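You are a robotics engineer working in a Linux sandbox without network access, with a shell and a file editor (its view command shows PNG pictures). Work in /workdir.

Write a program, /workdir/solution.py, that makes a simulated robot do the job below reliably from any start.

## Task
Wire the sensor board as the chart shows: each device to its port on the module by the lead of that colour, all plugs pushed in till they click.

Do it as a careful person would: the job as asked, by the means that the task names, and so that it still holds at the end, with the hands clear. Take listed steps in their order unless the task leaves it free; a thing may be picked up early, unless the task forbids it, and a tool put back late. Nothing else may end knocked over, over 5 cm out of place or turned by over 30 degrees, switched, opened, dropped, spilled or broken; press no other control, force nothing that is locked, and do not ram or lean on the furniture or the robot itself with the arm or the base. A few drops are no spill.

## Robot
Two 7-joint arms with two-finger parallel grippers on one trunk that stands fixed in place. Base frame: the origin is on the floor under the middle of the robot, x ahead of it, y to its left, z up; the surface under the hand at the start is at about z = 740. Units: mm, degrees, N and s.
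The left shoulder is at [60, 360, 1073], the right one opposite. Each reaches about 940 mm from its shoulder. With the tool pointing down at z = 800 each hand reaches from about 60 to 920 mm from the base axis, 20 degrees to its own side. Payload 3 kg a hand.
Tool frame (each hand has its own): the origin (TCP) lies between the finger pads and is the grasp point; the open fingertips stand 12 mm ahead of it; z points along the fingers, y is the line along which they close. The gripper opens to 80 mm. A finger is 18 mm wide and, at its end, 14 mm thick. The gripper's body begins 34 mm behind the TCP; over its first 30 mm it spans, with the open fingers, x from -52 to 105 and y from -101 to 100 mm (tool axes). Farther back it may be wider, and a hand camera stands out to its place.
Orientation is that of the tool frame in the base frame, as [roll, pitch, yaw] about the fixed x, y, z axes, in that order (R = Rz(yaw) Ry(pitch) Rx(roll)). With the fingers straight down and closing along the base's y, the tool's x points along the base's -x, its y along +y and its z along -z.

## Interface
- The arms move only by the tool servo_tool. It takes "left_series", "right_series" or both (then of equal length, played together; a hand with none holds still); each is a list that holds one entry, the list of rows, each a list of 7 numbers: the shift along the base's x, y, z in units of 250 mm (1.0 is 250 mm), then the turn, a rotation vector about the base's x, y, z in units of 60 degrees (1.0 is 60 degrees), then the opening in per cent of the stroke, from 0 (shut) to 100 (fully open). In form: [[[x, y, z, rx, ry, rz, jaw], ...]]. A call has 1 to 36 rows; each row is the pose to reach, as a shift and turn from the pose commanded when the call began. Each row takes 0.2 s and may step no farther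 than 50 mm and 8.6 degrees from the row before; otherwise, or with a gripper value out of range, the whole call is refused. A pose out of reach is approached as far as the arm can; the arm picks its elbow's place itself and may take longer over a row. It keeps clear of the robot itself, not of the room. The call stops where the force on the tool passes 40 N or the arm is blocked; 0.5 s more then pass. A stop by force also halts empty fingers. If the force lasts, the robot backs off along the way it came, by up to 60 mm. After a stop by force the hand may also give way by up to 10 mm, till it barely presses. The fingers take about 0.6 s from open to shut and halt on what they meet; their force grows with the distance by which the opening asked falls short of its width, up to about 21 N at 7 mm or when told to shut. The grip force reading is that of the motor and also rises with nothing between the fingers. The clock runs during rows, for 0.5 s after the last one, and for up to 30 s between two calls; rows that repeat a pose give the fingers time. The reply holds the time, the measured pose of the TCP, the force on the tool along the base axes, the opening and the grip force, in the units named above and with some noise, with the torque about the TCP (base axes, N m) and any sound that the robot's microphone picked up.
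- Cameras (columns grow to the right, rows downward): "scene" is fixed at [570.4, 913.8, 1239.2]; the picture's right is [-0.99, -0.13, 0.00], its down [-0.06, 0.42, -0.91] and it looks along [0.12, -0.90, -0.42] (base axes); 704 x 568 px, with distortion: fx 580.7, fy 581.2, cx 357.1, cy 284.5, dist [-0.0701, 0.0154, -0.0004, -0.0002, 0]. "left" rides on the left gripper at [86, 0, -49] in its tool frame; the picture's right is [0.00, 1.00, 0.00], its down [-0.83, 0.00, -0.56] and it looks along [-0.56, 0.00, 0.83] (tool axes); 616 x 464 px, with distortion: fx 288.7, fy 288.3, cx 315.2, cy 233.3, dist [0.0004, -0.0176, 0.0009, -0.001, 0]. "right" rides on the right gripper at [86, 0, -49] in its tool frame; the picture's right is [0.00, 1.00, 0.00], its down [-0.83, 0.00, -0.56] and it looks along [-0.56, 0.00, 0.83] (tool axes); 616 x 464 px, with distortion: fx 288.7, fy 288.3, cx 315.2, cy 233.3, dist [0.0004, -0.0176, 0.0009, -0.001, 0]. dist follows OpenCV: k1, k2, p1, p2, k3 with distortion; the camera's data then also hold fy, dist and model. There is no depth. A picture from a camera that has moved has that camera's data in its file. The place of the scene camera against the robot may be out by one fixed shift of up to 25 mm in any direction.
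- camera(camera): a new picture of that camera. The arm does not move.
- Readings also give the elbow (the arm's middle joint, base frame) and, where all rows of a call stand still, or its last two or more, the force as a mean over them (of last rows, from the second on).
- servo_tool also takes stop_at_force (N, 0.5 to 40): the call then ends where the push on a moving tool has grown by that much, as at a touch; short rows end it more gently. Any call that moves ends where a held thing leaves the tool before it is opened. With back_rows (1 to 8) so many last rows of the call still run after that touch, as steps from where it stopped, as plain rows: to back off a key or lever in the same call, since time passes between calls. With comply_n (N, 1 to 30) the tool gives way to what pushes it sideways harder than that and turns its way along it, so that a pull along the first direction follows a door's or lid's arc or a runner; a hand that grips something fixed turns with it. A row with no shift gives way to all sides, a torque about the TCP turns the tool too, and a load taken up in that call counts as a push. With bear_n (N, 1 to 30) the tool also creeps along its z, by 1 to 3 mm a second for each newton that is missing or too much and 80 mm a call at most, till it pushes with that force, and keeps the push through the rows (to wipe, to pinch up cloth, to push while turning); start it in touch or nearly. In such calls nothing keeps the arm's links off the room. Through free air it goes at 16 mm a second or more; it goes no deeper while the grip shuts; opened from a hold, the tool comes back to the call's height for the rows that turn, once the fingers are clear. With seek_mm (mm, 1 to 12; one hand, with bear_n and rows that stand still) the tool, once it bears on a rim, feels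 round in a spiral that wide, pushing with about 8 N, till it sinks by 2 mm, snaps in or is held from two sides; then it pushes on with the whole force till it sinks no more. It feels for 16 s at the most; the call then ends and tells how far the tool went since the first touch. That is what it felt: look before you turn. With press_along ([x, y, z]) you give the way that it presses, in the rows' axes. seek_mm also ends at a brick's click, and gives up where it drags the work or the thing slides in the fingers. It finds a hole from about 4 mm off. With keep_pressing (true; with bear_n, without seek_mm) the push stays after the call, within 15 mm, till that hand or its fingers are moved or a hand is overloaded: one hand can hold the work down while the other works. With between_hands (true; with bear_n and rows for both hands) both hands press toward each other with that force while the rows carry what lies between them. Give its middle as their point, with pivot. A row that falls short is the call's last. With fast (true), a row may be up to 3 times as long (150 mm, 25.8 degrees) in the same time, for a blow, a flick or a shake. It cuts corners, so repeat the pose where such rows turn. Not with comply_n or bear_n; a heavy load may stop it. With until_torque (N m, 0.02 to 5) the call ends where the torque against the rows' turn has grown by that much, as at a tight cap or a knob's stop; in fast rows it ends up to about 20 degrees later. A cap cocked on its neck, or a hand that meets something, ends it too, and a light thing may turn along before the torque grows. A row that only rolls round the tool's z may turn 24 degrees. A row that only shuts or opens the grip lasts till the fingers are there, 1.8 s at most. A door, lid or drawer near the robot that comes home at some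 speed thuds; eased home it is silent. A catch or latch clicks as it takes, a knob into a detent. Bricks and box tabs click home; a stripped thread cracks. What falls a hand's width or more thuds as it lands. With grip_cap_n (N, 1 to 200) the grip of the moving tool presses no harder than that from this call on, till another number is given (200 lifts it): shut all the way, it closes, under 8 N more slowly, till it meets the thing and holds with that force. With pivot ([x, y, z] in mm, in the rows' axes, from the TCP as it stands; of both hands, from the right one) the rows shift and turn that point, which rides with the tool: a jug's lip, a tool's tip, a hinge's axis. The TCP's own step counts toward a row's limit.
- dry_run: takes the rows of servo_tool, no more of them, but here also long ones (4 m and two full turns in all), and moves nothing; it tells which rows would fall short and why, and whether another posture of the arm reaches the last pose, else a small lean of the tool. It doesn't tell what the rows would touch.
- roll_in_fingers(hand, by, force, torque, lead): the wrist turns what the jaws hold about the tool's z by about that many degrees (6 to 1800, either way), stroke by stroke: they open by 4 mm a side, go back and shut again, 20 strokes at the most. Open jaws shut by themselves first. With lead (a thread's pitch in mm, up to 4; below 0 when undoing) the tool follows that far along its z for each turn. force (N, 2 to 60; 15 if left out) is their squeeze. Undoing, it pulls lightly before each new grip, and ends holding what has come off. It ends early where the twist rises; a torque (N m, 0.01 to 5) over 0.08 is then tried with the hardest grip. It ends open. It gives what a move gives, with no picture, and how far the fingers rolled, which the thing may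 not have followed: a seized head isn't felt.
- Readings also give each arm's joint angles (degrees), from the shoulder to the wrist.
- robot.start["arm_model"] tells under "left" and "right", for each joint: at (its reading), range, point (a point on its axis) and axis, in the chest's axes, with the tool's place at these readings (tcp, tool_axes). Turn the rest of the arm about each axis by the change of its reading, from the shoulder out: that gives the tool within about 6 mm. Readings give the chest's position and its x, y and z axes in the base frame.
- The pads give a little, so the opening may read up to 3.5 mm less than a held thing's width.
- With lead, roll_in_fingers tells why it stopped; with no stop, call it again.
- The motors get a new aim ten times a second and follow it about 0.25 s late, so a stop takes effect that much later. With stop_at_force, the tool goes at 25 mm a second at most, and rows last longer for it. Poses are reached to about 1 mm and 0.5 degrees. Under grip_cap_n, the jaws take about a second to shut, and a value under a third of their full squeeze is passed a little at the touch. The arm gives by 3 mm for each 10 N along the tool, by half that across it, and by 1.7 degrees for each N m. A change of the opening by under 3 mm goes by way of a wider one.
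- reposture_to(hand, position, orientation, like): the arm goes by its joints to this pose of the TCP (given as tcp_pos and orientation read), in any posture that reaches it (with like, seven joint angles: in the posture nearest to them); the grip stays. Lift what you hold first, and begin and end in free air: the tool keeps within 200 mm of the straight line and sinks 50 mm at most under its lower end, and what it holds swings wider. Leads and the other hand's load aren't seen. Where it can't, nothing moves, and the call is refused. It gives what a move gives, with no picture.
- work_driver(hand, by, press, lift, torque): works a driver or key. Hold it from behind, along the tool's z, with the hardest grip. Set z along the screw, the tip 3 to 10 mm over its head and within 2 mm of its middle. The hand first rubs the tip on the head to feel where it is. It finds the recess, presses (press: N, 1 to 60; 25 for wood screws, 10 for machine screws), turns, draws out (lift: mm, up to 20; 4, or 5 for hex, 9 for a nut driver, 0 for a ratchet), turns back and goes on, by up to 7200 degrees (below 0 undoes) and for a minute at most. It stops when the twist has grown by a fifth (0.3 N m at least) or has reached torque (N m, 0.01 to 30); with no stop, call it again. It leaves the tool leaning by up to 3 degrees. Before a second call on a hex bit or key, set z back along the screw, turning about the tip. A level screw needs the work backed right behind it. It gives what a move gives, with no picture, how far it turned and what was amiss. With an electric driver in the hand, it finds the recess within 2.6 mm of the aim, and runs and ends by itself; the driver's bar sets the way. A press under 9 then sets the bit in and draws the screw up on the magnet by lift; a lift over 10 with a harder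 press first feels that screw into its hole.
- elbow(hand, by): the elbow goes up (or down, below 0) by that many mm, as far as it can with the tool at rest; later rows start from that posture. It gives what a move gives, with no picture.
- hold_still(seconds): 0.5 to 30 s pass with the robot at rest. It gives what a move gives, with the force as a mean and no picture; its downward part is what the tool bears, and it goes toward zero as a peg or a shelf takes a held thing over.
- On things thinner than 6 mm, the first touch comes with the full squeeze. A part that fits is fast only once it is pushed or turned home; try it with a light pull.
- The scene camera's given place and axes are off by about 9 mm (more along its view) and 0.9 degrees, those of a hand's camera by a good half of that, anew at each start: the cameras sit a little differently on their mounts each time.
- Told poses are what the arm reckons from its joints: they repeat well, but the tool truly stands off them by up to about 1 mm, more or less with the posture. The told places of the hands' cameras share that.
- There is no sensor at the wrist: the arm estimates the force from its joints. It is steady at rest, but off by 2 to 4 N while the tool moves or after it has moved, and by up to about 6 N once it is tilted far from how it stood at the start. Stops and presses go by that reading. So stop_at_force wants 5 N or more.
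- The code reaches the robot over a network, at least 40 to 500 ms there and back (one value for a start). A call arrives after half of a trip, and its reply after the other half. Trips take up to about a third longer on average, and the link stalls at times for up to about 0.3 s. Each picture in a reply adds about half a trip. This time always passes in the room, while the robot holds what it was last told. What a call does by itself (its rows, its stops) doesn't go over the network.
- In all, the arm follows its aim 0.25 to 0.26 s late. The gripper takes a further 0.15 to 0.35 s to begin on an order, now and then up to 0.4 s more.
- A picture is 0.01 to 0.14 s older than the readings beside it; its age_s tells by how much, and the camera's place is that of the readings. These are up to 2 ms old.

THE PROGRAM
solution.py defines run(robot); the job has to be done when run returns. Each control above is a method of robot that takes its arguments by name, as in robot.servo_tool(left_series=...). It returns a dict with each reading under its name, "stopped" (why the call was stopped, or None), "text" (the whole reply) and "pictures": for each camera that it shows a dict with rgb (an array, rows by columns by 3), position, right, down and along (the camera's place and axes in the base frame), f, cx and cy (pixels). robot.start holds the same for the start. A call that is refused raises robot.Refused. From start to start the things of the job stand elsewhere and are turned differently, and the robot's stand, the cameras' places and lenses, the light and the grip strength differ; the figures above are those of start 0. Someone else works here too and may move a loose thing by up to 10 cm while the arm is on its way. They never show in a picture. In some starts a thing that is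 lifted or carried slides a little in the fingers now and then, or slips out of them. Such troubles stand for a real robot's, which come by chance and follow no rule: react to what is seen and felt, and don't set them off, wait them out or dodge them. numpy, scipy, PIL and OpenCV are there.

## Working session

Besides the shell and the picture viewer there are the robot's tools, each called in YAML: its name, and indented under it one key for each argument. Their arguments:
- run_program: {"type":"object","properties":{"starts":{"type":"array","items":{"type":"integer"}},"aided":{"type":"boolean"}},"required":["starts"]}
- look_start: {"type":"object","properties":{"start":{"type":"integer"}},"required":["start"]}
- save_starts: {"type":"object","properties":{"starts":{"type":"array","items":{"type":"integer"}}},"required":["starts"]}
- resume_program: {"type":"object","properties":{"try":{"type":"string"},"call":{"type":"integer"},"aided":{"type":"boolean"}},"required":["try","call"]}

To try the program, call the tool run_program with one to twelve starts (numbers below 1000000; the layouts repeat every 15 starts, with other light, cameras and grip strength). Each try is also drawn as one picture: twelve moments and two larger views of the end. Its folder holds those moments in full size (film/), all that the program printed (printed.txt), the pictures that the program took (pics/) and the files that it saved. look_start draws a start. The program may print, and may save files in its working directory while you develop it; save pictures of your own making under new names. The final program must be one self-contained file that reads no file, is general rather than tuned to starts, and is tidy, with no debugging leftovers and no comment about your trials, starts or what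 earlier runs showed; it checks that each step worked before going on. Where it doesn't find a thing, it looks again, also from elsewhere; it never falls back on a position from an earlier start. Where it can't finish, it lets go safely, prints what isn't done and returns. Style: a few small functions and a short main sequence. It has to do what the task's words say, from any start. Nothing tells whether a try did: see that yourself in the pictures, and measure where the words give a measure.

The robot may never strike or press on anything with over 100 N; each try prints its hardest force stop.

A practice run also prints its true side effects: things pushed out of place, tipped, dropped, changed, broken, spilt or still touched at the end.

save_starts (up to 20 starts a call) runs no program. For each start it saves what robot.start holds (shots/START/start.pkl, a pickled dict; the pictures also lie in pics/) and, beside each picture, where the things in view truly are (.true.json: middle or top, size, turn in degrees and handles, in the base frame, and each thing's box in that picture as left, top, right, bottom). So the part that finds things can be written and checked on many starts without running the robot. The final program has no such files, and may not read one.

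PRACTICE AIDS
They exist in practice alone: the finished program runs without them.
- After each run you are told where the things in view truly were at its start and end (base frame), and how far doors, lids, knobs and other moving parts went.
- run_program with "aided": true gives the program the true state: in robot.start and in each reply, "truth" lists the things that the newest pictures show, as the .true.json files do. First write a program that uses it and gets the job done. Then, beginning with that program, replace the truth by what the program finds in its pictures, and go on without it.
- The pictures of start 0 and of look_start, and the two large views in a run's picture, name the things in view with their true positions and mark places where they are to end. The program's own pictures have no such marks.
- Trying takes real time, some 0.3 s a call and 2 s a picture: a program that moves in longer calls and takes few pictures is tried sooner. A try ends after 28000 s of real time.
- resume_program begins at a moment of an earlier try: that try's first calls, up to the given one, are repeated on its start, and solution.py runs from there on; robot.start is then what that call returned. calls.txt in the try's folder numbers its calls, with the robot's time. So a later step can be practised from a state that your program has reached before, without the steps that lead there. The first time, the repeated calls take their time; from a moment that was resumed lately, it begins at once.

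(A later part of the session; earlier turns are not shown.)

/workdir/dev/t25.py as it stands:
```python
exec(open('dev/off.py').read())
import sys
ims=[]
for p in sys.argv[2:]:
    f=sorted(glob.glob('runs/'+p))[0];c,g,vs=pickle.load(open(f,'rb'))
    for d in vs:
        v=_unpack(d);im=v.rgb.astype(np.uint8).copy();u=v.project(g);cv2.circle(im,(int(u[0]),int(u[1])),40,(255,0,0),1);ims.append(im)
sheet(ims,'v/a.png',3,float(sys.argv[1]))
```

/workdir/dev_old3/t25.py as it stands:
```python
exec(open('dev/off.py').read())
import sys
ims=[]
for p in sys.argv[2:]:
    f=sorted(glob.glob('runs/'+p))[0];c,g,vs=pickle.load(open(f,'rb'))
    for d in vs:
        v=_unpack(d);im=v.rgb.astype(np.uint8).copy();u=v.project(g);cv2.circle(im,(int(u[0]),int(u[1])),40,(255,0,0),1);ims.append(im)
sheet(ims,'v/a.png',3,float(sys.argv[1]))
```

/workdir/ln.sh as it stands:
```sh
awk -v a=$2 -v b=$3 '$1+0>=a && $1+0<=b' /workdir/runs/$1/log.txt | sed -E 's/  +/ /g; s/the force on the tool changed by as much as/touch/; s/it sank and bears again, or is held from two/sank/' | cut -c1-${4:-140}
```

View /workdir/v/a.png

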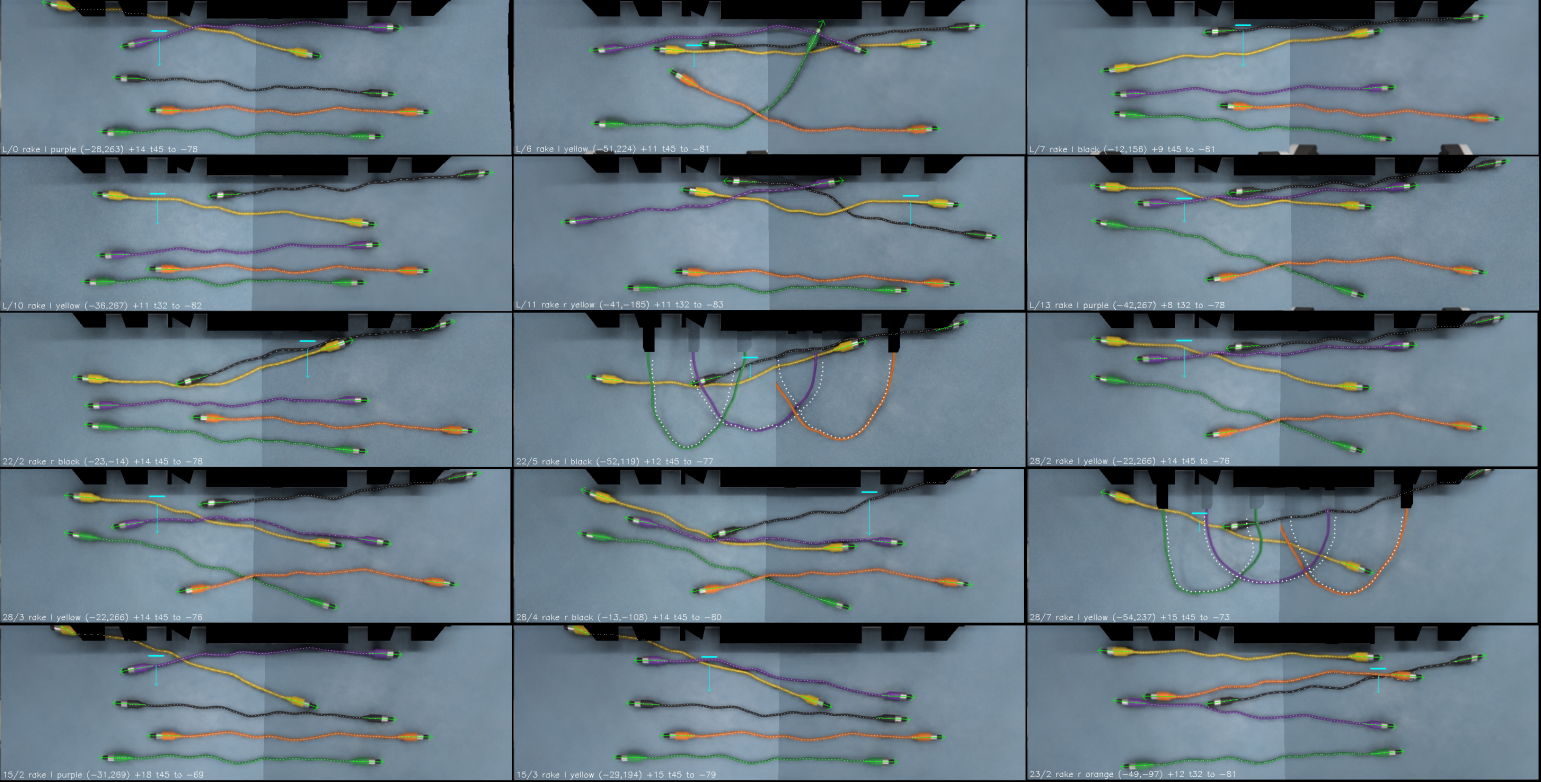

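run_program:
  starts: [30,36,37,38,39,41,43,44]

```text
start 30: the program ran to its end; ended at 776 s after 348 calls; force stops 0; side effects: none; picture: runs/020_start30/film.png
truly, at the start (base frame, mm): yellow lead middle [762.0, 215.0, 743.0]; yellow plug middle [797.0, 444.0, 747.0], turned 158.0 degrees; yellow plug middle [708.0, -11.0, 747.0], turned 155.0 degrees; green lead middle [557.0, 108.0, 743.0]; green plug middle [560.0, 340.0, 747.0], turned 166.0 degrees; green plug middle [553.0, -124.0, 747.0], turned 165.0 degrees; purple lead middle [758.0, 74.0, 744.0]; purple plug middle [727.0, 304.0, 747.0], turned 13.0 degrees; purple plug middle [756.0, -158.0, 747.0], turned 179.0 degrees; orange lead middle [601.0, 20.0, 743.0]; orange plug middle [601.0, 252.0, 747.0], turned 155.0 degrees; orange plug middle [599.0, -213.0, 747.0], turned 167.0 degrees; black lead middle [647.0, 84.0, 743.0]; black plug middle [660.0, 316.0, 747.0], turned 164.0 degrees; black plug middle [633.0, -148.0, 747.0], turned 162.0 degrees; thumb nut middle [610.0, -495.0, 753.0], turned -90.0 degrees
truly, at the end (base frame, mm): yellow lead middle [642.0, 243.0, 766.0]; yellow plug middle [748.0, 375.0, 790.0], turned -89.0 degrees; yellow plug middle [747.0, 108.0, 790.0], turned -92.0 degrees; green lead middle [630.0, 226.0, 760.0]; green plug middle [748.0, 303.0, 790.0], turned -94.0 degrees; green plug middle [748.0, 150.0, 790.0], turned 94.0 degrees; purple lead middle [640.0, 107.0, 765.0]; purple plug middle [748.0, 231.0, 790.0], turned -83.0 degrees; purple plug middle [747.0, -18.0, 790.0], turned 91.0 degrees; orange lead middle [634.0, -40.0, 763.0]; orange plug middle [747.0, 66.0, 790.0], turned 115.0 degrees; orange plug middle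 [747.0, -145.0, 790.0], turned 81.0 degrees; black lead middle [628.0, -136.0, 766.0]; black plug middle [747.0, -60.0, 789.0], turned -86.0 degrees; black plug middle [747.0, -220.0, 790.0], turned -90.0 degrees

start 36: the program ran to its end; ended at 1148 s after 525 calls; force stops 0; side effects: none; picture: runs/020_start36/film.png
truly, at the start (base frame, mm): yellow lead middle [716.0, 38.0, 743.0]; yellow plug middle [714.0, 271.0, 747.0], turned 147.0 degrees; yellow plug middle [726.0, -194.0, 747.0], turned 165.0 degrees; green lead middle [601.0, 160.0, 745.0]; green plug middle [576.0, 382.0, 747.0], turned 177.0 degrees; green plug middle [735.0, -5.0, 751.0], turned 55.0 degrees; purple lead middle [740.0, 153.0, 750.0]; purple plug middle [716.0, 384.0, 747.0], turned 5.0 degrees; purple plug middle [719.0, -74.0, 750.0], turned 172.0 degrees; orange lead middle [585.0, 26.0, 744.0]; orange plug middle [660.0, 242.0, 747.0], turned 140.0 degrees; orange plug middle [566.0, -203.0, 747.0], turned 175.0 degrees; black lead middle [736.0, -51.0, 744.0]; black plug middle [725.0, 181.0, 747.0], turned 177.0 degrees; black plug middle [757.0, -283.0, 747.0], turned 2.0 degrees
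truly, at the end (base frame, mm): yellow lead middle [642.0, 241.0, 769.0]; yellow plug middle [748.0, 375.0, 790.0], turned -89.0 degrees; yellow plug middle [747.0, 108.0, 790.0], turned -90.0 degrees; green lead middle [628.0, 225.0, 762.0]; green plug middle [747.0, 302.0, 790.0], turned -89.0 degrees; green plug middle [747.0, 150.0, 790.0], turned -89.0 degrees; purple lead middle [639.0, 107.0, 765.0]; purple plug middle [747.0, 230.0, 790.0], turned -91.0 degrees; purple plug middle [747.0, -18.0, 790.0], turned -92.0 degrees; orange lead middle [637.0, -42.0, 760.0]; orange plug middle [747.0, 66.0, 791.0], turned 90.0 degrees; orange plug middle [747.0, -145.0, 789.0], turned 91.0 degrees; black lead middle [629.0, -146.0, 763.0]; black plug middle [747.0, -60.0, 790.0], turned 80.0 degrees; black plug middle [747.0, -220.0, 790.0], turned -57.0 degrees

start 37: the program ran to its end; ended at 1173 s after 469 calls; force stops 1, the hardest at 40 N; side effects: none; picture: runs/020_start37/film.png
truly, at the start (base frame, mm): yellow lead middle [714.0, 158.0, 743.0]; yellow plug middle [681.0, 388.0, 747.0], turned 163.0 degrees; yellow plug middle [746.0, -72.0, 747.0], turned 176.0 degrees; green lead middle [573.0, 137.0, 743.0]; green plug middle [594.0, 368.0, 747.0], turned 162.0 degrees; green plug middle [550.0, -95.0, 747.0], turned 160.0 degrees; purple lead middle [639.0, 134.0, 743.0]; purple plug middle [633.0, 367.0, 747.0], turned 157.0 degrees; purple plug middle [643.0, -98.0, 747.0], turned 169.0 degrees; orange lead middle [599.0, -62.0, 743.0]; orange plug middle [609.0, 171.0, 747.0], turned 153.0 degrees; orange plug middle [587.0, -294.0, 747.0], turned 165.0 degrees; black lead middle [763.0, -33.0, 743.0]; black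 plug middle [750.0, 199.0, 747.0], turned 170.0 degrees; black plug middle [775.0, -265.0, 747.0], turned 169.0 degrees
truly, at the end (base frame, mm): yellow lead middle [644.0, 239.0, 775.0]; yellow plug middle [747.0, 374.0, 790.0], turned 91.0 degrees; yellow plug middle [747.0, 108.0, 791.0], turned 91.0 degrees; green lead middle [628.0, 232.0, 763.0]; green plug middle [747.0, 303.0, 789.0], turned 2.0 degrees; green plug middle [747.0, 150.0, 790.0], turned 44.0 degrees; purple lead middle [639.0, 103.0, 764.0]; purple plug middle [748.0, 231.0, 790.0], turned -90.0 degrees; purple plug middle [747.0, -18.0, 789.0], turned 122.0 degrees; orange lead middle [634.0, -42.0, 763.0]; orange plug middle [747.0, 66.0, 790.0], turned 90.0 degrees; orange plug middle [747.0, -145.0, 790.0], turned 62.0 degrees; black lead middle [628.0, -146.0, 763.0]; black plug middle [747.0, -60.0, 789.0], turned -82.0 degrees; black plug middle [747.0, -220.0, 790.0], turned -91.0 degrees

start 38: the program ran to its end; ended at 895 s after 369 calls; force stops 0; side effects: none; picture: runs/020_start38/film.png
truly, at the start (base frame, mm): yellow lead middle [754.0, 160.0, 743.0]; yellow plug middle [759.0, 392.0, 747.0], turned 154.0 degrees; yellow plug middle [748.0, -73.0, 747.0], turned 166.0 degrees; green lead middle [558.0, 119.0, 743.0]; green plug middle [545.0, 352.0, 747.0], turned 170.0 degrees; green plug middle [569.0, -113.0, 747.0], turned 169.0 degrees; purple lead middle [643.0, 133.0, 743.0]; purple plug middle [664.0, 365.0, 747.0], turned 147.0 degrees; purple plug middle [621.0, -98.0, 747.0], turned 163.0 degrees; orange lead middle [719.0, 79.0, 743.0]; orange plug middle [721.0, 311.0, 747.0], turned 152.0 degrees; orange plug middle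 [715.0, -154.0, 747.0], turned -80.0 degrees; black lead middle [702.0, -34.0, 743.0]; black plug middle [665.0, 195.0, 747.0], turned 172.0 degrees; black plug middle [743.0, -263.0, 747.0], turned 174.0 degrees; thumb nut middle [610.0, -495.0, 753.0], turned -90.0 degrees
truly, at the end (base frame, mm): yellow lead middle [643.0, 245.0, 768.0]; yellow plug middle [747.0, 375.0, 790.0], turned -144.0 degrees; yellow plug middle [747.0, 108.0, 790.0], turned 87.0 degrees; green lead middle [630.0, 216.0, 762.0]; green plug middle [748.0, 303.0, 790.0], turned -44.0 degrees; green plug middle [747.0, 150.0, 790.0], turned -108.0 degrees; purple lead middle [640.0, 108.0, 764.0]; purple plug middle [747.0, 231.0, 790.0], turned 90.0 degrees; purple plug middle [747.0, -18.0, 790.0], turned 108.0 degrees; orange lead middle [639.0, -54.0, 769.0]; orange plug middle [747.0, 66.0, 790.0], turned -90.0 degrees; orange plug middle [747.0, -145.0, 790.0], turned -90.0 degrees; black lead middle [629.0, -146.0, 764.0]; black plug middle [747.0, -60.0, 790.0], turned -96.0 degrees; black plug middle [747.0, -220.0, 790.0], turned -90.0 degrees

start 39: the program ran to its end; ended at 785 s after 318 calls; force stops 0; side effects: none; picture: runs/020_start39/film.png
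truly, at the start (base frame, mm): yellow lead middle [757.0, 5.0, 743.0]; yellow plug middle [755.0, 237.0, 747.0], turned 156.0 degrees; yellow plug middle [758.0, -228.0, 747.0], turned 168.0 degrees; green lead middle [559.0, 155.0, 743.0]; green plug middle [549.0, 387.0, 747.0], turned 169.0 degrees; green plug middle [567.0, -77.0, 747.0], turned 168.0 degrees; purple lead middle [648.0, 130.0, 743.0]; purple plug middle [674.0, 361.0, 747.0], turned 145.0 degrees; purple plug middle [620.0, -101.0, 747.0], turned 159.0 degrees; orange lead middle [590.0, -53.0, 743.0]; orange plug middle [587.0, 180.0, 747.0], turned 146.0 degrees; orange plug middle [591.0, -285.0, 747.0], turned 168.0 degrees; black lead middle [634.0, 150.0, 745.0]; black plug middle [617.0, 380.0, 747.0], turned -2.0 degrees; black plug middle [678.0, -78.0, 747.0], turned -165.0 degrees
truly, at the end (base frame, mm): yellow lead middle [642.0, 240.0, 768.0]; yellow plug middle [747.0, 375.0, 789.0], turned -12.0 degrees; yellow plug middle [748.0, 108.0, 790.0], turned 78.0 degrees; green lead middle [629.0, 228.0, 763.0]; green plug middle [747.0, 302.0, 790.0], turned -135.0 degrees; green plug middle [747.0, 150.0, 790.0], turned -19.0 degrees; purple lead middle [640.0, 107.0, 763.0]; purple plug middle [747.0, 231.0, 790.0], turned -141.0 degrees; purple plug middle [747.0, -18.0, 790.0], turned -86.0 degrees; orange lead middle [633.0, -44.0, 763.0]; orange plug middle [748.0, 66.0, 790.0], turned -89.0 degrees; orange plug middle [747.0, -145.0, 789.0], turned -96.0 degrees; black lead middle [629.0, -146.0, 763.0]; black plug middle [747.0, -60.0, 790.0], turned 74.0 degrees; black plug middle [747.0, -220.0, 790.0], turned 65.0 degrees

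start 41: the program ran to its end; ended at 732 s after 345 calls; force stops 0; side effects: none; picture: runs/020_start41/film.png
truly, at the start (base frame, mm): yellow lead middle [717.0, -15.0, 745.0]; yellow plug middle [740.0, 214.0, 747.0], turned 171.0 degrees; yellow plug middle [717.0, -244.0, 747.0], turned -6.0 degrees; green lead middle [559.0, 85.0, 743.0]; green plug middle [562.0, 317.0, 747.0], turned 167.0 degrees; green plug middle [556.0, -148.0, 747.0], turned 165.0 degrees; purple lead middle [721.0, 204.0, 745.0]; purple plug middle [688.0, 434.0, 747.0], turned 50.0 degrees; purple plug middle [756.0, -26.0, 747.0], turned -68.0 degrees; orange lead middle [580.0, -4.0, 743.0]; orange plug middle [590.0, 228.0, 747.0], turned 153.0 degrees; orange plug middle [569.0, -236.0, 747.0], turned 165.0 degrees; black lead middle [709.0, -89.0, 743.0]; black plug middle [758.0, 134.0, 747.0], turned 169.0 degrees; black plug middle [659.0, -314.0, 747.0], turned 164.0 degrees
truly, at the end (base frame, mm): yellow lead middle [643.0, 243.0, 773.0]; yellow plug middle [748.0, 374.0, 789.0], turned 93.0 degrees; yellow plug middle [747.0, 108.0, 791.0], turned 93.0 degrees; green lead middle [629.0, 223.0, 763.0]; green plug middle [748.0, 303.0, 790.0], turned -79.0 degrees; green plug middle [747.0, 150.0, 790.0], turned 18.0 degrees; purple lead middle [639.0, 109.0, 766.0]; purple plug middle [748.0, 231.0, 790.0], turned -90.0 degrees; purple plug middle [747.0, -18.0, 790.0], turned -90.0 degrees; orange lead middle [634.0, -44.0, 763.0]; orange plug middle [747.0, 65.0, 790.0], turned 137.0 degrees; orange plug middle [747.0, -145.0, 790.0], turned -71.0 degrees; black lead middle [628.0, -141.0, 764.0]; black plug middle [747.0, -60.0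, 790.0], turned 50.0 degrees; black plug middle [747.0, -220.0, 790.0], turned -82.0 degrees

start 43: the program ran to its end; ended at 950 s after 415 calls; force stops 0; side effects: none; picture: runs/020_start43/film.png
truly, at the start (base frame, mm): yellow lead middle [730.0, 176.0, 743.0]; yellow plug middle [749.0, 406.0, 747.0], turned 160.0 degrees; yellow plug middle [716.0, -56.0, 747.0], turned 168.0 degrees; green lead middle [627.0, 178.0, 743.0]; green plug middle [680.0, 404.0, 747.0], turned 161.0 degrees; green plug middle [556.0, -43.0, 747.0], turned 148.0 degrees; purple lead middle [735.0, 94.0, 744.0]; purple plug middle [719.0, 327.0, 747.0], turned 0.0 degrees; purple plug middle [751.0, -138.0, 747.0], turned -174.0 degrees; orange lead middle [607.0, -33.0, 744.0]; orange plug middle [580.0, 197.0, 747.0], turned 9.0 degrees; orange plug middle [595.0, -264.0, 747.0], turned 173.0 degrees; black lead middle [765.0, -75.0, 743.0]; black plug middle [742.0, 157.0, 747.0], turned 169.0 degrees; black plug middle [794.0, -306.0, 747.0], turned 169.0 degrees; spray bottle trigger middle [307.0, 730.0, 1155.0], turned to -0.0 degrees (shut 0.0, open 20.0)
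truly, at the end (base frame, mm): yellow lead middle [642.0, 244.0, 767.0]; yellow plug middle [747.0, 375.0, 790.0], turned -91.0 degrees; yellow plug middle [747.0, 108.0, 789.0], turned -94.0 degrees; green lead middle [629.0, 230.0, 761.0]; green plug middle [747.0, 303.0, 790.0], turned 153.0 degrees; green plug middle [747.0, 150.0, 790.0], turned 88.0 degrees; purple lead middle [640.0, 108.0, 765.0]; purple plug middle [747.0, 231.0, 790.0], turned 114.0 degrees; purple plug middle [747.0, -18.0, 790.0], turned 85.0 degrees; orange lead middle [634.0, -34.0, 764.0]; orange plug middle [747.0, 66.0, 790.0], turned -92.0 degrees; orange plug middle [747.0, -145.0, 790.0], turned -90.0 degrees; black lead middle [628.0, -145.0, 764.0]; black plug middle [747.0, -60.0, 790.0], turned 72.0 degrees; black plug middle [747.0, -220.0, 790.0], turned -62.0 degrees
truly, parts that move: spray bottle trigger turns from 0 (shut) to 20 (open) degrees: -0 at the start, -0 to -0 on the way, -0 at the end

start 44: the program ran to its end; ended at 834 s after 338 calls; force stops 0; side effects: none; picture: runs/020_start44/film.png
truly, at the start (base frame, mm): yellow lead middle [691.0, 188.0, 743.0]; yellow plug middle [691.0, 419.0, 747.0], turned 154.0 degrees; yellow plug middle [646.0, -38.0, 747.0], turned 134.0 degrees; green lead middle [572.0, 140.0, 743.0]; green plug middle [571.0, 372.0, 747.0], turned 167.0 degrees; green plug middle [572.0, -93.0, 747.0], turned 165.0 degrees; purple lead middle [731.0, 92.0, 743.0]; purple plug middle [758.0, 323.0, 747.0], turned 136.0 degrees; purple plug middle [701.0, -138.0, 747.0], turned 159.0 degrees; orange lead middle [584.0, -18.0, 743.0]; orange plug middle [584.0, 215.0, 747.0], turned 172.0 degrees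; orange plug middle [583.0, -250.0, 747.0], turned 166.0 degrees; black lead middle [715.0, -25.0, 745.0]; black plug middle [609.0, 164.0, 747.0], turned 51.0 degrees; black plug middle [717.0, -250.0, 747.0], turned 174.0 degrees; thumb nut middle [610.0, -495.0, 753.0], turned -90.0 degrees
truly, at the end (base frame, mm): yellow lead middle [643.0, 242.0, 766.0]; yellow plug middle [748.0, 375.0, 790.0], turned -95.0 degrees; yellow plug middle [747.0, 108.0, 790.0], turned -106.0 degrees; green lead middle [629.0, 227.0, 760.0]; green plug middle [747.0, 303.0, 790.0], turned -70.0 degrees; green plug middle [747.0, 150.0, 791.0], turned 73.0 degrees; purple lead middle [643.0, 95.0, 770.0]; purple plug middle [747.0, 231.0, 790.0], turned 84.0 degrees; purple plug middle [747.0, -18.0, 790.0], turned 90.0 degrees; orange lead middle [633.0, -40.0, 763.0]; orange plug middle [747.0, 65.0, 790.0], turned -89.0 degrees; orange plug middle [747.0, -145.0, 789.0], turned -94.0 degrees; black lead middle [628.0, -140.0, 765.0]; black plug middle [747.0, -60.0, 790.0], turned -89.0 degrees; black plug middle [747.0, -220.0, 790.0], turned -92.0 degrees
```

```bash
cd /workdir; cp solution.py v/sol_020.py; python3 lg.py '020*' | sed -E 's/ \[chart[^]]*\]//; s/ C\([^)]*\)( R)? \+ \+$/ ok/' | awk '/rake/ && /:$/ {printf "%s ", $1 $3 substr($4,1,2) $5; next} {print}' | cut -c1-260
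```

```text
020_start30
1lpu(-6,195): 2lye(-10,339): 3 hold l orange plug (-163,252): ok
4lbl(-106,264): 5 hold l black plug (-163,318): ok
6lpu(-89,248): 7 hold l green plug (-205,343): ok
8 hold l purple plug (-190,299): ok
9lye(-88,346): 10 hold l yellow plug (-96,424): C(114,112|1,0) FAR328l + FAR331l FAR338r + FAR341r
11 DONE t773:
020_start36
1lpu(-43,339): 2rye(-40,-107): 3rbl(-13,-183): 4 hold r orange plug (-198,-207): c(40,-13|15,12) c(60,23|1,-7) c(66,-18|3,0) c(86,8|0,3) C(120,112|0,-2) FAR137r
5 hold r orange cable (-180,-204): C(86,56|4,0) c(67,-8|0,2) c(62,-12|4,6) C(102,70|-1,-1) FAR211r
6 hold l orange plug (-159,30): ok
7 hold l green plug (-196,389): ok
8lpu(-84,338): 9rbl(-53,-206): 10 hold l purple plug (-186,379): ok
11rye(-93,-176): 12rye(-158,-154): 13 hold r yellow plug (-194,-196): ok
14 hold r black plug (-120,-290): ok
15 DONE t1146:
020_start37
1 rake l black (-12,149): passed43l
2rbl(-24,-13): 3rbl(-12,-180): 4 hold r purple plug (-121,-98): c(67,35|5,-16) c(68,-14|3,1) C(117,114|2,0) R + x139 + FAR140r FAR142r
5 hold r orange plug (-177,-301): ok
6 hold l green plug (-170,372): C(105,100|0,3) x226 + FAR227l FAR229l x236 + FAR237r FAR239r
7rbl(-80,-208): 8 hold r black plug (-187,-253): ok
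9lye(-76,336): 10 hold l yellow plug (-168,389): C(116,114|2,2) FAR346b x351 FAR353l FAR364l FAR366l FAR368l c(0,0|-30,20) FAR370l FAR372l FAR374l c(0,0|19,0) FAR381l FAR383l FAR385l c(0,0|10,15) FAR387l FAR389l FAR391l c(0,0|-5,3) FAR398l FAR400l FAR402l c(0,
11 hold r yellow plug (-179,-315): ok
12 DONE t1170:
020_start38
1ror(-48,-101): 2lye(-7,338): 3 hold r green plug (-196,-113): ok
4 hold r purple plug (-144,-98): ok
5lye(-83,350): 6 hold l yellow plug (-191,387): C(117,113|0,1) FAR201b + +
7ror(-80,-102): 8 hold r orange cable (-148,-45): C(114,114|1,1) ok
9rbl(-97,-197): 10 hold r black plug (-132,-258): ok
11 DONE t892:
020_start39
1rye(-6,-178): 2 hold r purple plug (-144,-100): ok
3 hold l green plug (-217,394): ok
4rye(-88,-204): 5rye(-154,-191): 6 hold r orange plug (-187,-290): ok
7 hold r yellow plug (-177,-227): C(113,111|1,-2) x253 + FAR256l +
8 hold r black plug (-158,-152): ok
9 DONE t782:
020_start41
1rye(-42,-185): 2 hold r orange plug (-197,-242): ok
3 hold r green plug (-209,-149): ok
4lpu(-68,387): 5lpu(-71,417): 6 hold l purple plug (-167,409): ok
7rye(-73,-200): 8rye(-171,-203): 9 hold r black plug (-206,-313): ok
10 hold r yellow plug (-218,-325): C(116,113|-2,0) FAR324b R + +
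11 DONE t732:
020_start43
1lpu(-42,270): 2lye(-25,268): 3lbl(-21,116): 4rbl(-23,28): 5rbl(-10,-184): 6 hold l orange plug (-185,197): ok
7rbl(-51,-256): 8 hold r black plug (-189,-291): ok
9lpu(-70,309): 10lpu(-104,275): 11 hold l green plug (-105,405): ok
12lpu(-145,259): 13 hold l purple plug (-164,337): ok
14lye(-82,346): 15 hold l yellow plug (-152,408): C(118,116|1,1) FAR393b + +
16 DONE t949:
020_start44
1rbl(-39,-182): 2 hold l black plug (-143,177): ok
3 hold r orange plug (-183,-254): left108r
4 hold r orange plug (-180,-261): ok
5lpu(-11,268): 6 hold l green plug (-193,378): ok
7 hold l yellow plug (-114,416): ok
8 hold r purple cable (-104,-25): C(86,73|1,-3) ok
9 DONE t831:
```

```bash
cd /workdir; f(){ sh ln.sh $1 $2 $3 ${4:-150} | sed -E 's/the force on the tool//; s/ F ?\[[^]]*\]//g; s/\[ /[/g'; echo; }; f 020_start37 340 368; f 020_start30 324 332; f 020_start37 41 44; grep -n "repost" runs/020_start37/log.txt | tail -4
```

```text
 340 l [-135.7 270. 605.7] h90 E0.8 g13.4 q [-115 -26 114 62 -9 107 -92] 
 341 r [-132.5 140.1 175.9] h-90 E1.4 g50.4 q [-20 80 71 98 -31 17 -58] 
 342 r [-133.7 193.1 179.2] h-90 E0.8 g50.4 q [-11 81 70 90 -30 17 -56] 
 343 r [-133.4 193.1 178.7] h-90 E0.6 g13.8 q [-11 81 70 89 -30 17 -56] 
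 344 both [-159.6 248. 434.9] h90 E0.4 g13.4 [-159.9 -8.1 170.3] h-90 E0.3 g13.8 
 345 both [-160.5 226.1 190.1] h10 E0.6 g13.4 [-160.2 -106.9 190.5] h-10 E0.6 g13.8 
 346 both [-169.4 363.1 172. ] h1 E12.6 g13.4 [-171. 95.6 169.5] h-10 E1.2 g13.8 FAR 
 347 l [-99.8 375.3 118.3] h0 E1.0 g13.4 q [-161 -34 146 118 -86 -21 -92] 
 349 l [-57. 376.3 58. ] h0 E0.8 g13.4 q [-157 -52 139 104 -81 -28 -86] 
 350 l [-43.3 375.2 57. ] h0 E1.0 g13.4 q [-158 -54 140 99 -87 -29 -79] 
 351 l [-29.6 373.9 55.9] h1 E13.8 g13.4 q [-156 -59 136 90 -95 -32 -66] sank 
 352 l [-27. 374.2 56.1] h0 E3.3 g13.4 q [-156 -61 134 87 -97 -34 -62] 
 353 l [-50.8 377.4 56.1] h0 E6.6 g13.4 q [-156 -54 137 104 -77 -30 -88] FAR 
 354 l [-90.2 375.2 57.3] h0 E0.5 g13.4 q [-150 -51 134 116 -67 -33 -100] 
 355 l [-89.9 375.2 57.4] h0 E0.3 g28.5 q [-150 -51 134 116 -67 -33 -99] 
 356 l [-104.9 376.1 138. ] h0 E1.1 g28.5 q [-148 -38 130 118 -88 -29 -85] 
 357 l [-104.9 375.4 164.5] h0 E0.9 g49.4 q [-145 -37 126 115 -97 -31 -75] 
 358 l [-214.8 379.4 234.7] h0 E0.7 g49.4 q [-115 -13 99 133 -121 -23 -64] 
 359 r [-170.2 96. 189.5] h-10 E1.0 g13.8 q [-1 45 56 101 -81 59 -79] 
 360 r [-135.8 -230. 556.8] h-90 E0.9 g13.8 q [-15 22 55 66 -48 117 -65] 
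 361 r [-134.8 -229.7 437.3] h-90 E0.4 g13.8 q [-25 18 58 89 -42 99 -57] 
 362 r [-134.3 -230.5 472.9] h-90 E0.9 g13.8 q [-23 18 57 84 -42 104 -59] 
 363 r [-135. -229.6 517.2] h-90 E0.4 g13.8 q [-20 19 56 76 -44 109 -62] 
 364 l [-217.4 302. 234.2] h24 E430.7 g49.4 q [-111 -24 114 116 -164 -32 22] FAR 
 366 l [-217.9 298.9 234.9] h25 E374.5 g49.4 q [-110 -24 114 116 -164 -33 22] FAR 
 368 l [-217.4 295.2 235.8] h25 E383.2 g49.4 q [-110 -25 113 116 -163 -33 23] FAR 

 324 l [-100.2 375.1 119.9] h-0 E1.0 g13.8 q [-156 -36 141 117 -87 -24 -90] 
 326 l [-57.4 374.6 58.2] h-0 E0.8 g13.8 q [-159 -50 142 105 -81 -27 -89] 
 327 l [-43. 373.7 57.5] h0 E1.2 g13.8 q [-158 -54 140 100 -85 -29 -81] 
 328 l [-28.6 373.2 61.8] h0 E15.0 g13.8 q [-154 -58 134 93 -90 -32 -70] FAR 
 329 l [-25.1 373.8 59. ] h-0 E3.8 g13.7 q [-154 -60 133 91 -92 -32 -68] heard: snap 
 330 l [-25.1 373.7 59. ] h-0 E0.1 g27.7 q [-154 -60 133 91 -91 -33 -68] 
 331 l [-35.4 373.6 136.8] h0 E5.2 g27.7 q [-155 -48 135 93 -107 -32 -58] FAR 
 332 l [-35.5 373.5 164.9] h0 E0.2 g27.7 q [-157 -45 138 90 -118 -33 -48] 

 41 l [-27.6 148.6 120.3] h-0 E0.6 g0.0 q [-28 52 50 105 -118 35 -80] 
 42 l [-27.7 149.8 36.3] h-0 E0.9 g0.0 q [-24 61 46 100 -129 36 -74] 
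 43 l [-15.1 149. 23.8] h0 E12.1 g0.0 q [-23 64 45 96 -130 36 -74]  passed its limit at 40 
 44 l [-15.1 149.1 19.1] h0 E8.2 g0.0 q [-22 64 44 96 -129 36 -74] touch 

358:  repost left [ -95.   22.  101.  146.  -81.   22. -106.] [-215.  260.  235.] 49.4
359:  repost right [-55.  19.  83. 136. -77.  32. -92.] [-216. -100.  236.] 27.7
401:  repost left [ -96.   22.  101.  146.  -81.   22. -106.] [-215.  261.  236.] 28.5
402:  repost right [-53.  20.  82. 136. -76.  32. -93.] [-214.  -99.  235.] 27.7
```

```bash
cd /workdir; f(){ sh ln.sh $1 $2 $3 ${4:-150} | sed -E 's/the force on the tool//; s/ q \[[^]]*\]//g; s/\[ /[/g'; echo; }; f 020_start36 82 90; f 020_start36 128 139;  grep hanging runs/020_start36/log.txt | head -9; python3 dev/t25.py 0.55 '020_start36/c04_0*' '020_start36/c05*'
```

```text
 83 r [-198.1 -196.1 164.8] h-86 E0.9 F [0 0 3] g22.0 
 84 r [-199.4 -195.6 32.2] h-86 E1.0 F [-1 -1 3] g22.0 
 85 r [-198.2 -195.1 14.9] h-86 E4.2 F [-1 -1 3] g22.0 touch 
 86 r [-198.9 -195.3 15.9] h-86 E0.8 F [-1 -1 2] g22.0 
 87 r [-198.9 -195.6 15.7] h-86 E0.4 F [0 -1 2] g14.0 
 88 r [-198.8 -195.5 190. ] h-86 E0.1 F [0 -1 2] g14.0 
 89 r [-135.7 -229.6 556.9] h-90 E0.8 F [-2 -1 2] g14.0 
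 90 r [-134.1 -230.5 436.7] h-90 E1.1 F [0 -1 2] g14.0 

 128 r [-189.9 -200.9 437.8] h-145 E1.1 F [-2 1 4] g14.0 
 129 r [-190.8 -200.4 472.9] h-145 E0.6 F [-1 1 2] g14.0 
 130 r [-190.6 -200.7 516.8] h-145 E0.4 F [-2 0 1] g14.0 
 131 l [-227.7 -128. 225.7] h160 E0.8 F [0 1 0] g50.4 
 133 l [-176.5 -73.1 226.3] h115 E0.5 F [1 1 0] g50.4 
 135 l [-101.9 -70.4 226.1] h70 E0.7 F [1 2 -2] g50.4 
 137 r [-192.2 -200.7 555.3] h-145 E40.8 F [-1 0 2] g14.0 FAR 
 138 l [-133.6 -102.1 175.6] h90 E1.7 F [0 1 -2] g50.4 
 139 l [-134.6 -155.5 178.7] h90 E0.9 F [0 1 -1] g50.4 

  hanging orange [-123.3 -122.4  104.5] [15.3 12.3] [ 53. -13.  80.]
  hanging orange [-151.2 -158.6  105.1] [ 1.2 -7.8] [ 23. 116.  41.]
  hanging orange [-123.2 -190.3   69. ] [ 3.3 -0.2] [-18. 101. 116.]
  hanging orange [-151.2 -144.5   91.6] [0.1 3.2] [127. 124.   8.]
  hanging orange [-134.1 -163.4   90.7] [ 0.2 -2.1] [112. 129. 120.]
  hanging orange [-142.3 -151.9   95.2] [ 4.8 -0.2] [116.  56.  88.]
  hanging orange [-140.  -171.2   76.4] [-0.   2.5] [ -8. 120.  89.]
  hanging orange [-131.6 -193.8   55. ] [4.4 6. ] [117.  83. -12.]
  hanging orange [-136.7 -159.2   79.6] [-1.2 -1.5] [118. 119.  70.]
```

View /workdir/v/a.png

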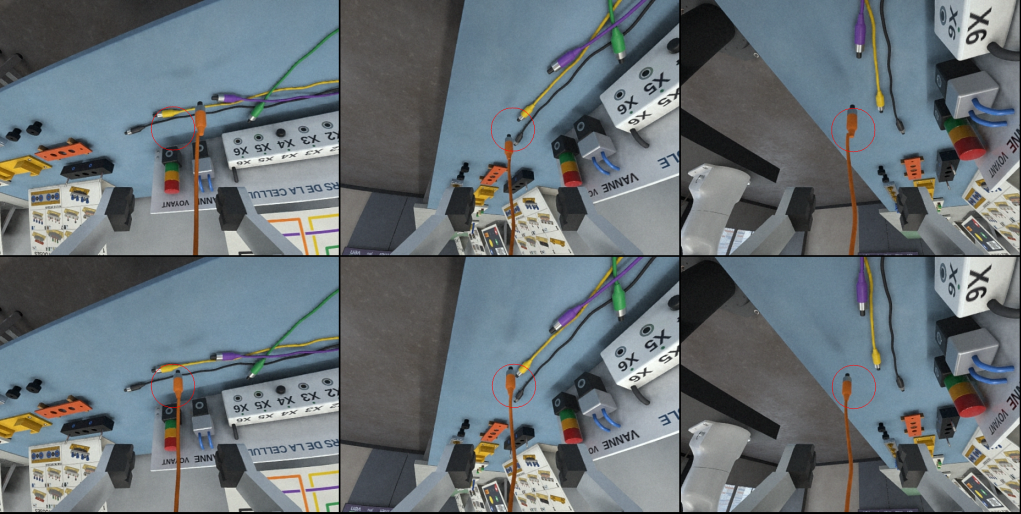

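```bash
cd /workdir; ls; wc -l dev/p*.py dev/dbg.py dev/vis.py; cat mk.sh; cat dev/p3_hand.py
```

```text
__pycache__
dev
dev_old
dev_old2
dev_old3
flips.py
lg.py
lg.sh
ln.sh
mk.sh
mont.py
pick.py
pics
runs
shots
solution.py
st.py
start0
v
  185 dev/p1_see.py
  196 dev/p2_map.py
  216 dev/p3_hand.py
  181 dev/p4_plan.py
  287 dev/p5_act.py
   43 dev/dbg.py
   28 dev/vis.py
 1136 total
cd /workdir; cat dev/p1_see.py dev/p2_map.py dev/p3_hand.py dev/p4_plan.py dev/p5_act.py dev/vis.py dev/dbg.py $@ > solution.py; python3 -m py_compile solution.py


# ---------------------------------------------------------------- the hands

TILT = 32.0       # lean of the fingers toward a held plug's nose; the camera then looks straight down
SAFE = 165.0      # height at which a hand clears the board and the leads
REACH = 775.0     # from shoulder to wrist
CAMERA, SIGHT = np.array([86, 0, -49]), np.array([-0.56, 0, 0.83])      # in the tool frame
POSTURE = {"left": [-98, 22, 105, 148, -80, 21, -106],     # elbows a little out: the wrists then stay
           "right": [-55, 22, 83, 138, -78, 33, -95]}      # clear of their limits and the arms of the room
REACHING = [-65, 36, 76, 134, -95, 33, -98]
HAND = np.vstack([block.reshape(-1, 3) for block in (      # points on a hand, in its tool frame
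    grid([-26, 0, 26], np.linspace(-100, 100, 21), [-34]), grid([-32, 32], np.linspace(-100, 100, 11), [-55, -95]),
    grid([-52], [-20, 0, 20], [-46]), grid([-9, 9], [-14, 0, 14], np.arange(12, -20, -3)),
    grid([0], [0], [-130, -170, -210])[:, None] + 55 * toward(np.arange(0, 360, 30)),
    grid([0], [-14, 0, 14], [0])[:, None] + [(74, 0, -57), (98, 0, -41), (115, 0, -66)])])


def tool_axes(heading, tilt):
    """Fingers pointing down and leaning by `tilt` toward `heading`, with the camera on that side."""
    angles = np.stack(np.broadcast_arrays(-tilt, heading), -1)
    return Rotation.from_euler("yz", angles, degrees=True).as_matrix() @ np.diag([1.0, -1.0, -1.0])


def touch_height(tilt):
    """Height of the tool's origin when the fingertips touch the bench."""
    return 12 * np.cos(np.radians(tilt)) + 9 * np.sin(np.radians(abs(tilt)))


class Hand:
    """One arm with its gripper and camera, commanded in the board's frame."""

    def __init__(self, robot, name):
        self.robot, self.name, self.side = robot, name, 1 if name == "left" else -1
        self.origin, self.frame = np.array([760.0, 0.0, 740.0]), np.eye(3)
        self.mount, self.opening, self.reply = np.zeros(6), 80.0, robot.start

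    @property
    def position(self):
        return (np.array(self.reply[self.name + "_tcp_pos"]) - self.origin) @ self.frame

    @property
    def axes(self):
        return self.frame.T @ Rotation.from_euler("xyz", self.reply[self.name + "_orientation"], degrees=True).as_matrix()

    @property
    def heading(self):
        return self.unwrap(np.degrees(np.arctan2(self.axes[0, 1], -self.axes[1, 1])))

    @property
    def tilt(self):
        return np.degrees(np.arcsin(self.axes[2, 0]))

    @property
    def joints(self):
        return np.array(self.reply[self.name + "_joint angles"])

    @property
    def gap(self):
        return self.reply[self.name + "_finger_gap"]

    @property
    def has_plug(self):
        return self.opening == 0 and 11 < self.gap < 16

    @property
    def has_lead(self):
        return self.opening == 0 and 0.8 < self.gap < 16

    def unwrap(self, heading):
        """The same heading within the half turn to either side of this hand's outward direction."""
        return wrap(heading - 90 * self.side) + 90 * self.side

    def reaches(self, positions, headings, tilt):
        shoulder = (np.array([60, 360 * self.side, 1073]) - self.origin) @ self.frame
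        wrists = positions - 211 * tool_axes(headings, tilt)[..., 2]
        return (np.linalg.norm(wrists - shoulder, axis=-1) < REACH) & (abs(wrap(headings - 85 * self.side)) < 112)

    def rows(self, position, heading, tilt, count):
        start, goal = np.array([self.heading, self.tilt]), np.array([heading, tilt])
        rows = []
        for share in np.arange(1, count + 1) / count:
            turn = Rotation.from_matrix(tool_axes(*(start + share * (goal - start))) @ self.axes.T).as_rotvec(degrees=True)
            rows.append([*self.frame @ (position - self.position) * share / 250, *self.frame @ turn / 60, self.opening / 0.8])
        return np.array(rows).tolist()

    def steps(self, position, heading, tilt, pace):
        turn = np.hypot(heading - self.heading, tilt - self.tilt)
        return int(min(36, 1 + max(np.linalg.norm(position - self.position) / pace, turn / 7)))

    def servo(self, rows, **options):
        self.reply = self.robot.servo_tool(**{self.name + "_series": [rows]}, **options)
        return not self.reply["stopped"]

    def move(self, position, heading=None, tilt=TILT, pace=40, **options):
        """Go straight to a pose, `pace` mm to the row; True if the hand got there."""
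        pose = np.array(position, float), self.heading if heading is None else heading, tilt
        self.servo(self.rows(*pose, self.steps(*pose, pace)), **options)
        return np.linalg.norm(self.position - position) < 4

    def stay(self, count=1, **options):
        return self.servo([[0.0] * 6 + [self.opening / 0.8]] * count, **options)

    def grip(self, opening):
        self.opening = opening
        self.stay()

    def look(self):
        picture = self.robot.camera(camera=self.name)["pictures"][self.name]
        return View(picture, self.origin, self.frame, self.mount)

    def look_at(self, point, heading, tilt, distance):
        """A picture with the point in its middle."""
        self.move(point - tool_axes(heading, tilt) @ (CAMERA + distance * SIGHT), heading, tilt)
        return self.look()

    def rise(self):
        if self.position[2] < SAFE - 5:
            self.move([*self.position[:2], SAFE], tilt=self.tilt)

    def station(self, out):
        """A place high over the bench's front, `out` from the board's middle on this hand's side."""
        return np.array([-215, 80 + self.side * out, 235])

    def take_posture(self, joints):
        """Change the arm's posture, with the hand where it is; the old one stays if the robot finds no way."""
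        with suppress(self.robot.Refused):
            self.reply = self.robot.reposture_to(hand=self.name, position=self.reply[self.name + "_tcp_pos"],
                                                 orientation=self.reply[self.name + "_orientation"], like=joints)
            _C[0] += 1; log('  repost', self.name, np.round(self.joints), np.round(self.position), self.gap)  # DEBUG

    def tidy_posture(self):
        if abs(self.joints - POSTURE[self.name]).max() > 12:
            self.take_posture(POSTURE[self.name])

    def reach_posture(self):
        """Turn the elbow outward if it has swung in, where the arm could not push toward the board."""
        if self.joints[1] < 15:
            self.take_posture(REACHING)

    def park(self):
        """Stand aside, out of the other hand's way."""
        self.rise()
        if self.side * (self.station(180) - self.position)[1] > 100:
            self.move(self.station(180), 0)
            self.tidy_posture()
        aside = self.station(315 - 15 * self.side)
        if np.linalg.norm(self.position - aside) > 10:
            self.move(aside, 0)


def move_both(hands, poses, pace=25):
    """Move the hands together, each to its (position, heading, tilt)."""
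    moves = [(hand, np.array(position, float), *turn) for hand, (position, *turn) in zip(hands, poses)]
    count = max(hand.steps(*pose, pace) for hand, *pose in moves)
    reply = hands[0].robot.servo_tool(**{hand.name + "_series": [hand.rows(*pose, count)] for hand, *pose in moves})
    for hand in hands:
        hand.reply = reply


def settle_frame(hands, sockets):
    """Put the hands' frame on the row of sockets and return the sockets in that frame."""
    skew, face = np.polyfit(sockets[:, 1], sockets[:, 0], 1)
    shift = np.array([face, 0, sockets[0, 2] - SOCKET_HEIGHT])
    turn = Rotation.from_euler("z", -np.arctan(skew)).as_matrix()
    for hand in hands:
        hand.origin, hand.frame = hand.origin + hand.frame @ shift, hand.frame @ turn
    return (sockets - shift) @ turn


def find_sockets(hands, offset):
    """Look at the board from several sides with each hand, and calibrate both cameras on its sockets."""
    shots = []
    for hand in hands[::-1]:
        side, mine = hand.side, []
        y = 70 + 160 * side + offset
        for x, shift, z, turn, tilt in ((-160, 0, 190, 0, -10), (-60, 0, 190, 0, 10), (-80, 0, 110, 0, -25),
                                        (-90, -90, 120, 40, -15), (-90, 90, 120, -40, -15)):
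            hand.move([x, y + side * shift, z], side * (180 + turn), tilt)
            mine.append((hand, hand.look()))
        hand.move([-160, y, 180], side * 90, 20)
        hand.move([-180, y, 130], 0, 38)
        mine.insert(3, (hand, hand.look()))
        fit_row(mine, [hand])
        shots += mine
        if side < 0:
            hand.move([-180, -300, 220], 0)
    return fit_row(shots, hands)


def survey(hands):
    """The board, once the sockets that were found agree with the lines on the chart."""
    left = hands[0]
    for offset in (0, 25, -25):
        sockets = find_sockets(hands, offset)
        if len(sockets) == 2 * len(COLOURS):
            sockets = settle_frame(hands, sockets)
            for place in ([0, 130, 350], [-20, 100, 330], [10, 160, 370]):
                left.move(place, 180, -42)
                colours = read_chart(left.look(), sockets)
                log('NOTE chart', len(sockets), colours and ''.join(c[0] for c in colours))  # DEBUG
                if colours:
                    return Board(sockets, colours)
        log('NOTE sockets', len(sockets))  # DEBUG
        left.park()
    raise Stuck("the sockets and the chart could not be made out")


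def overview(hands):
    """A picture from each hand, together covering the bench in front of the board."""
    for hand in hands:
        hand.rise()
    move_both(hands, [(hand.station(180), 0, TILT) for hand in hands], pace=40)
    for hand in hands:
        hand.tidy_posture()
    return [hand.look() for hand in hands]
```

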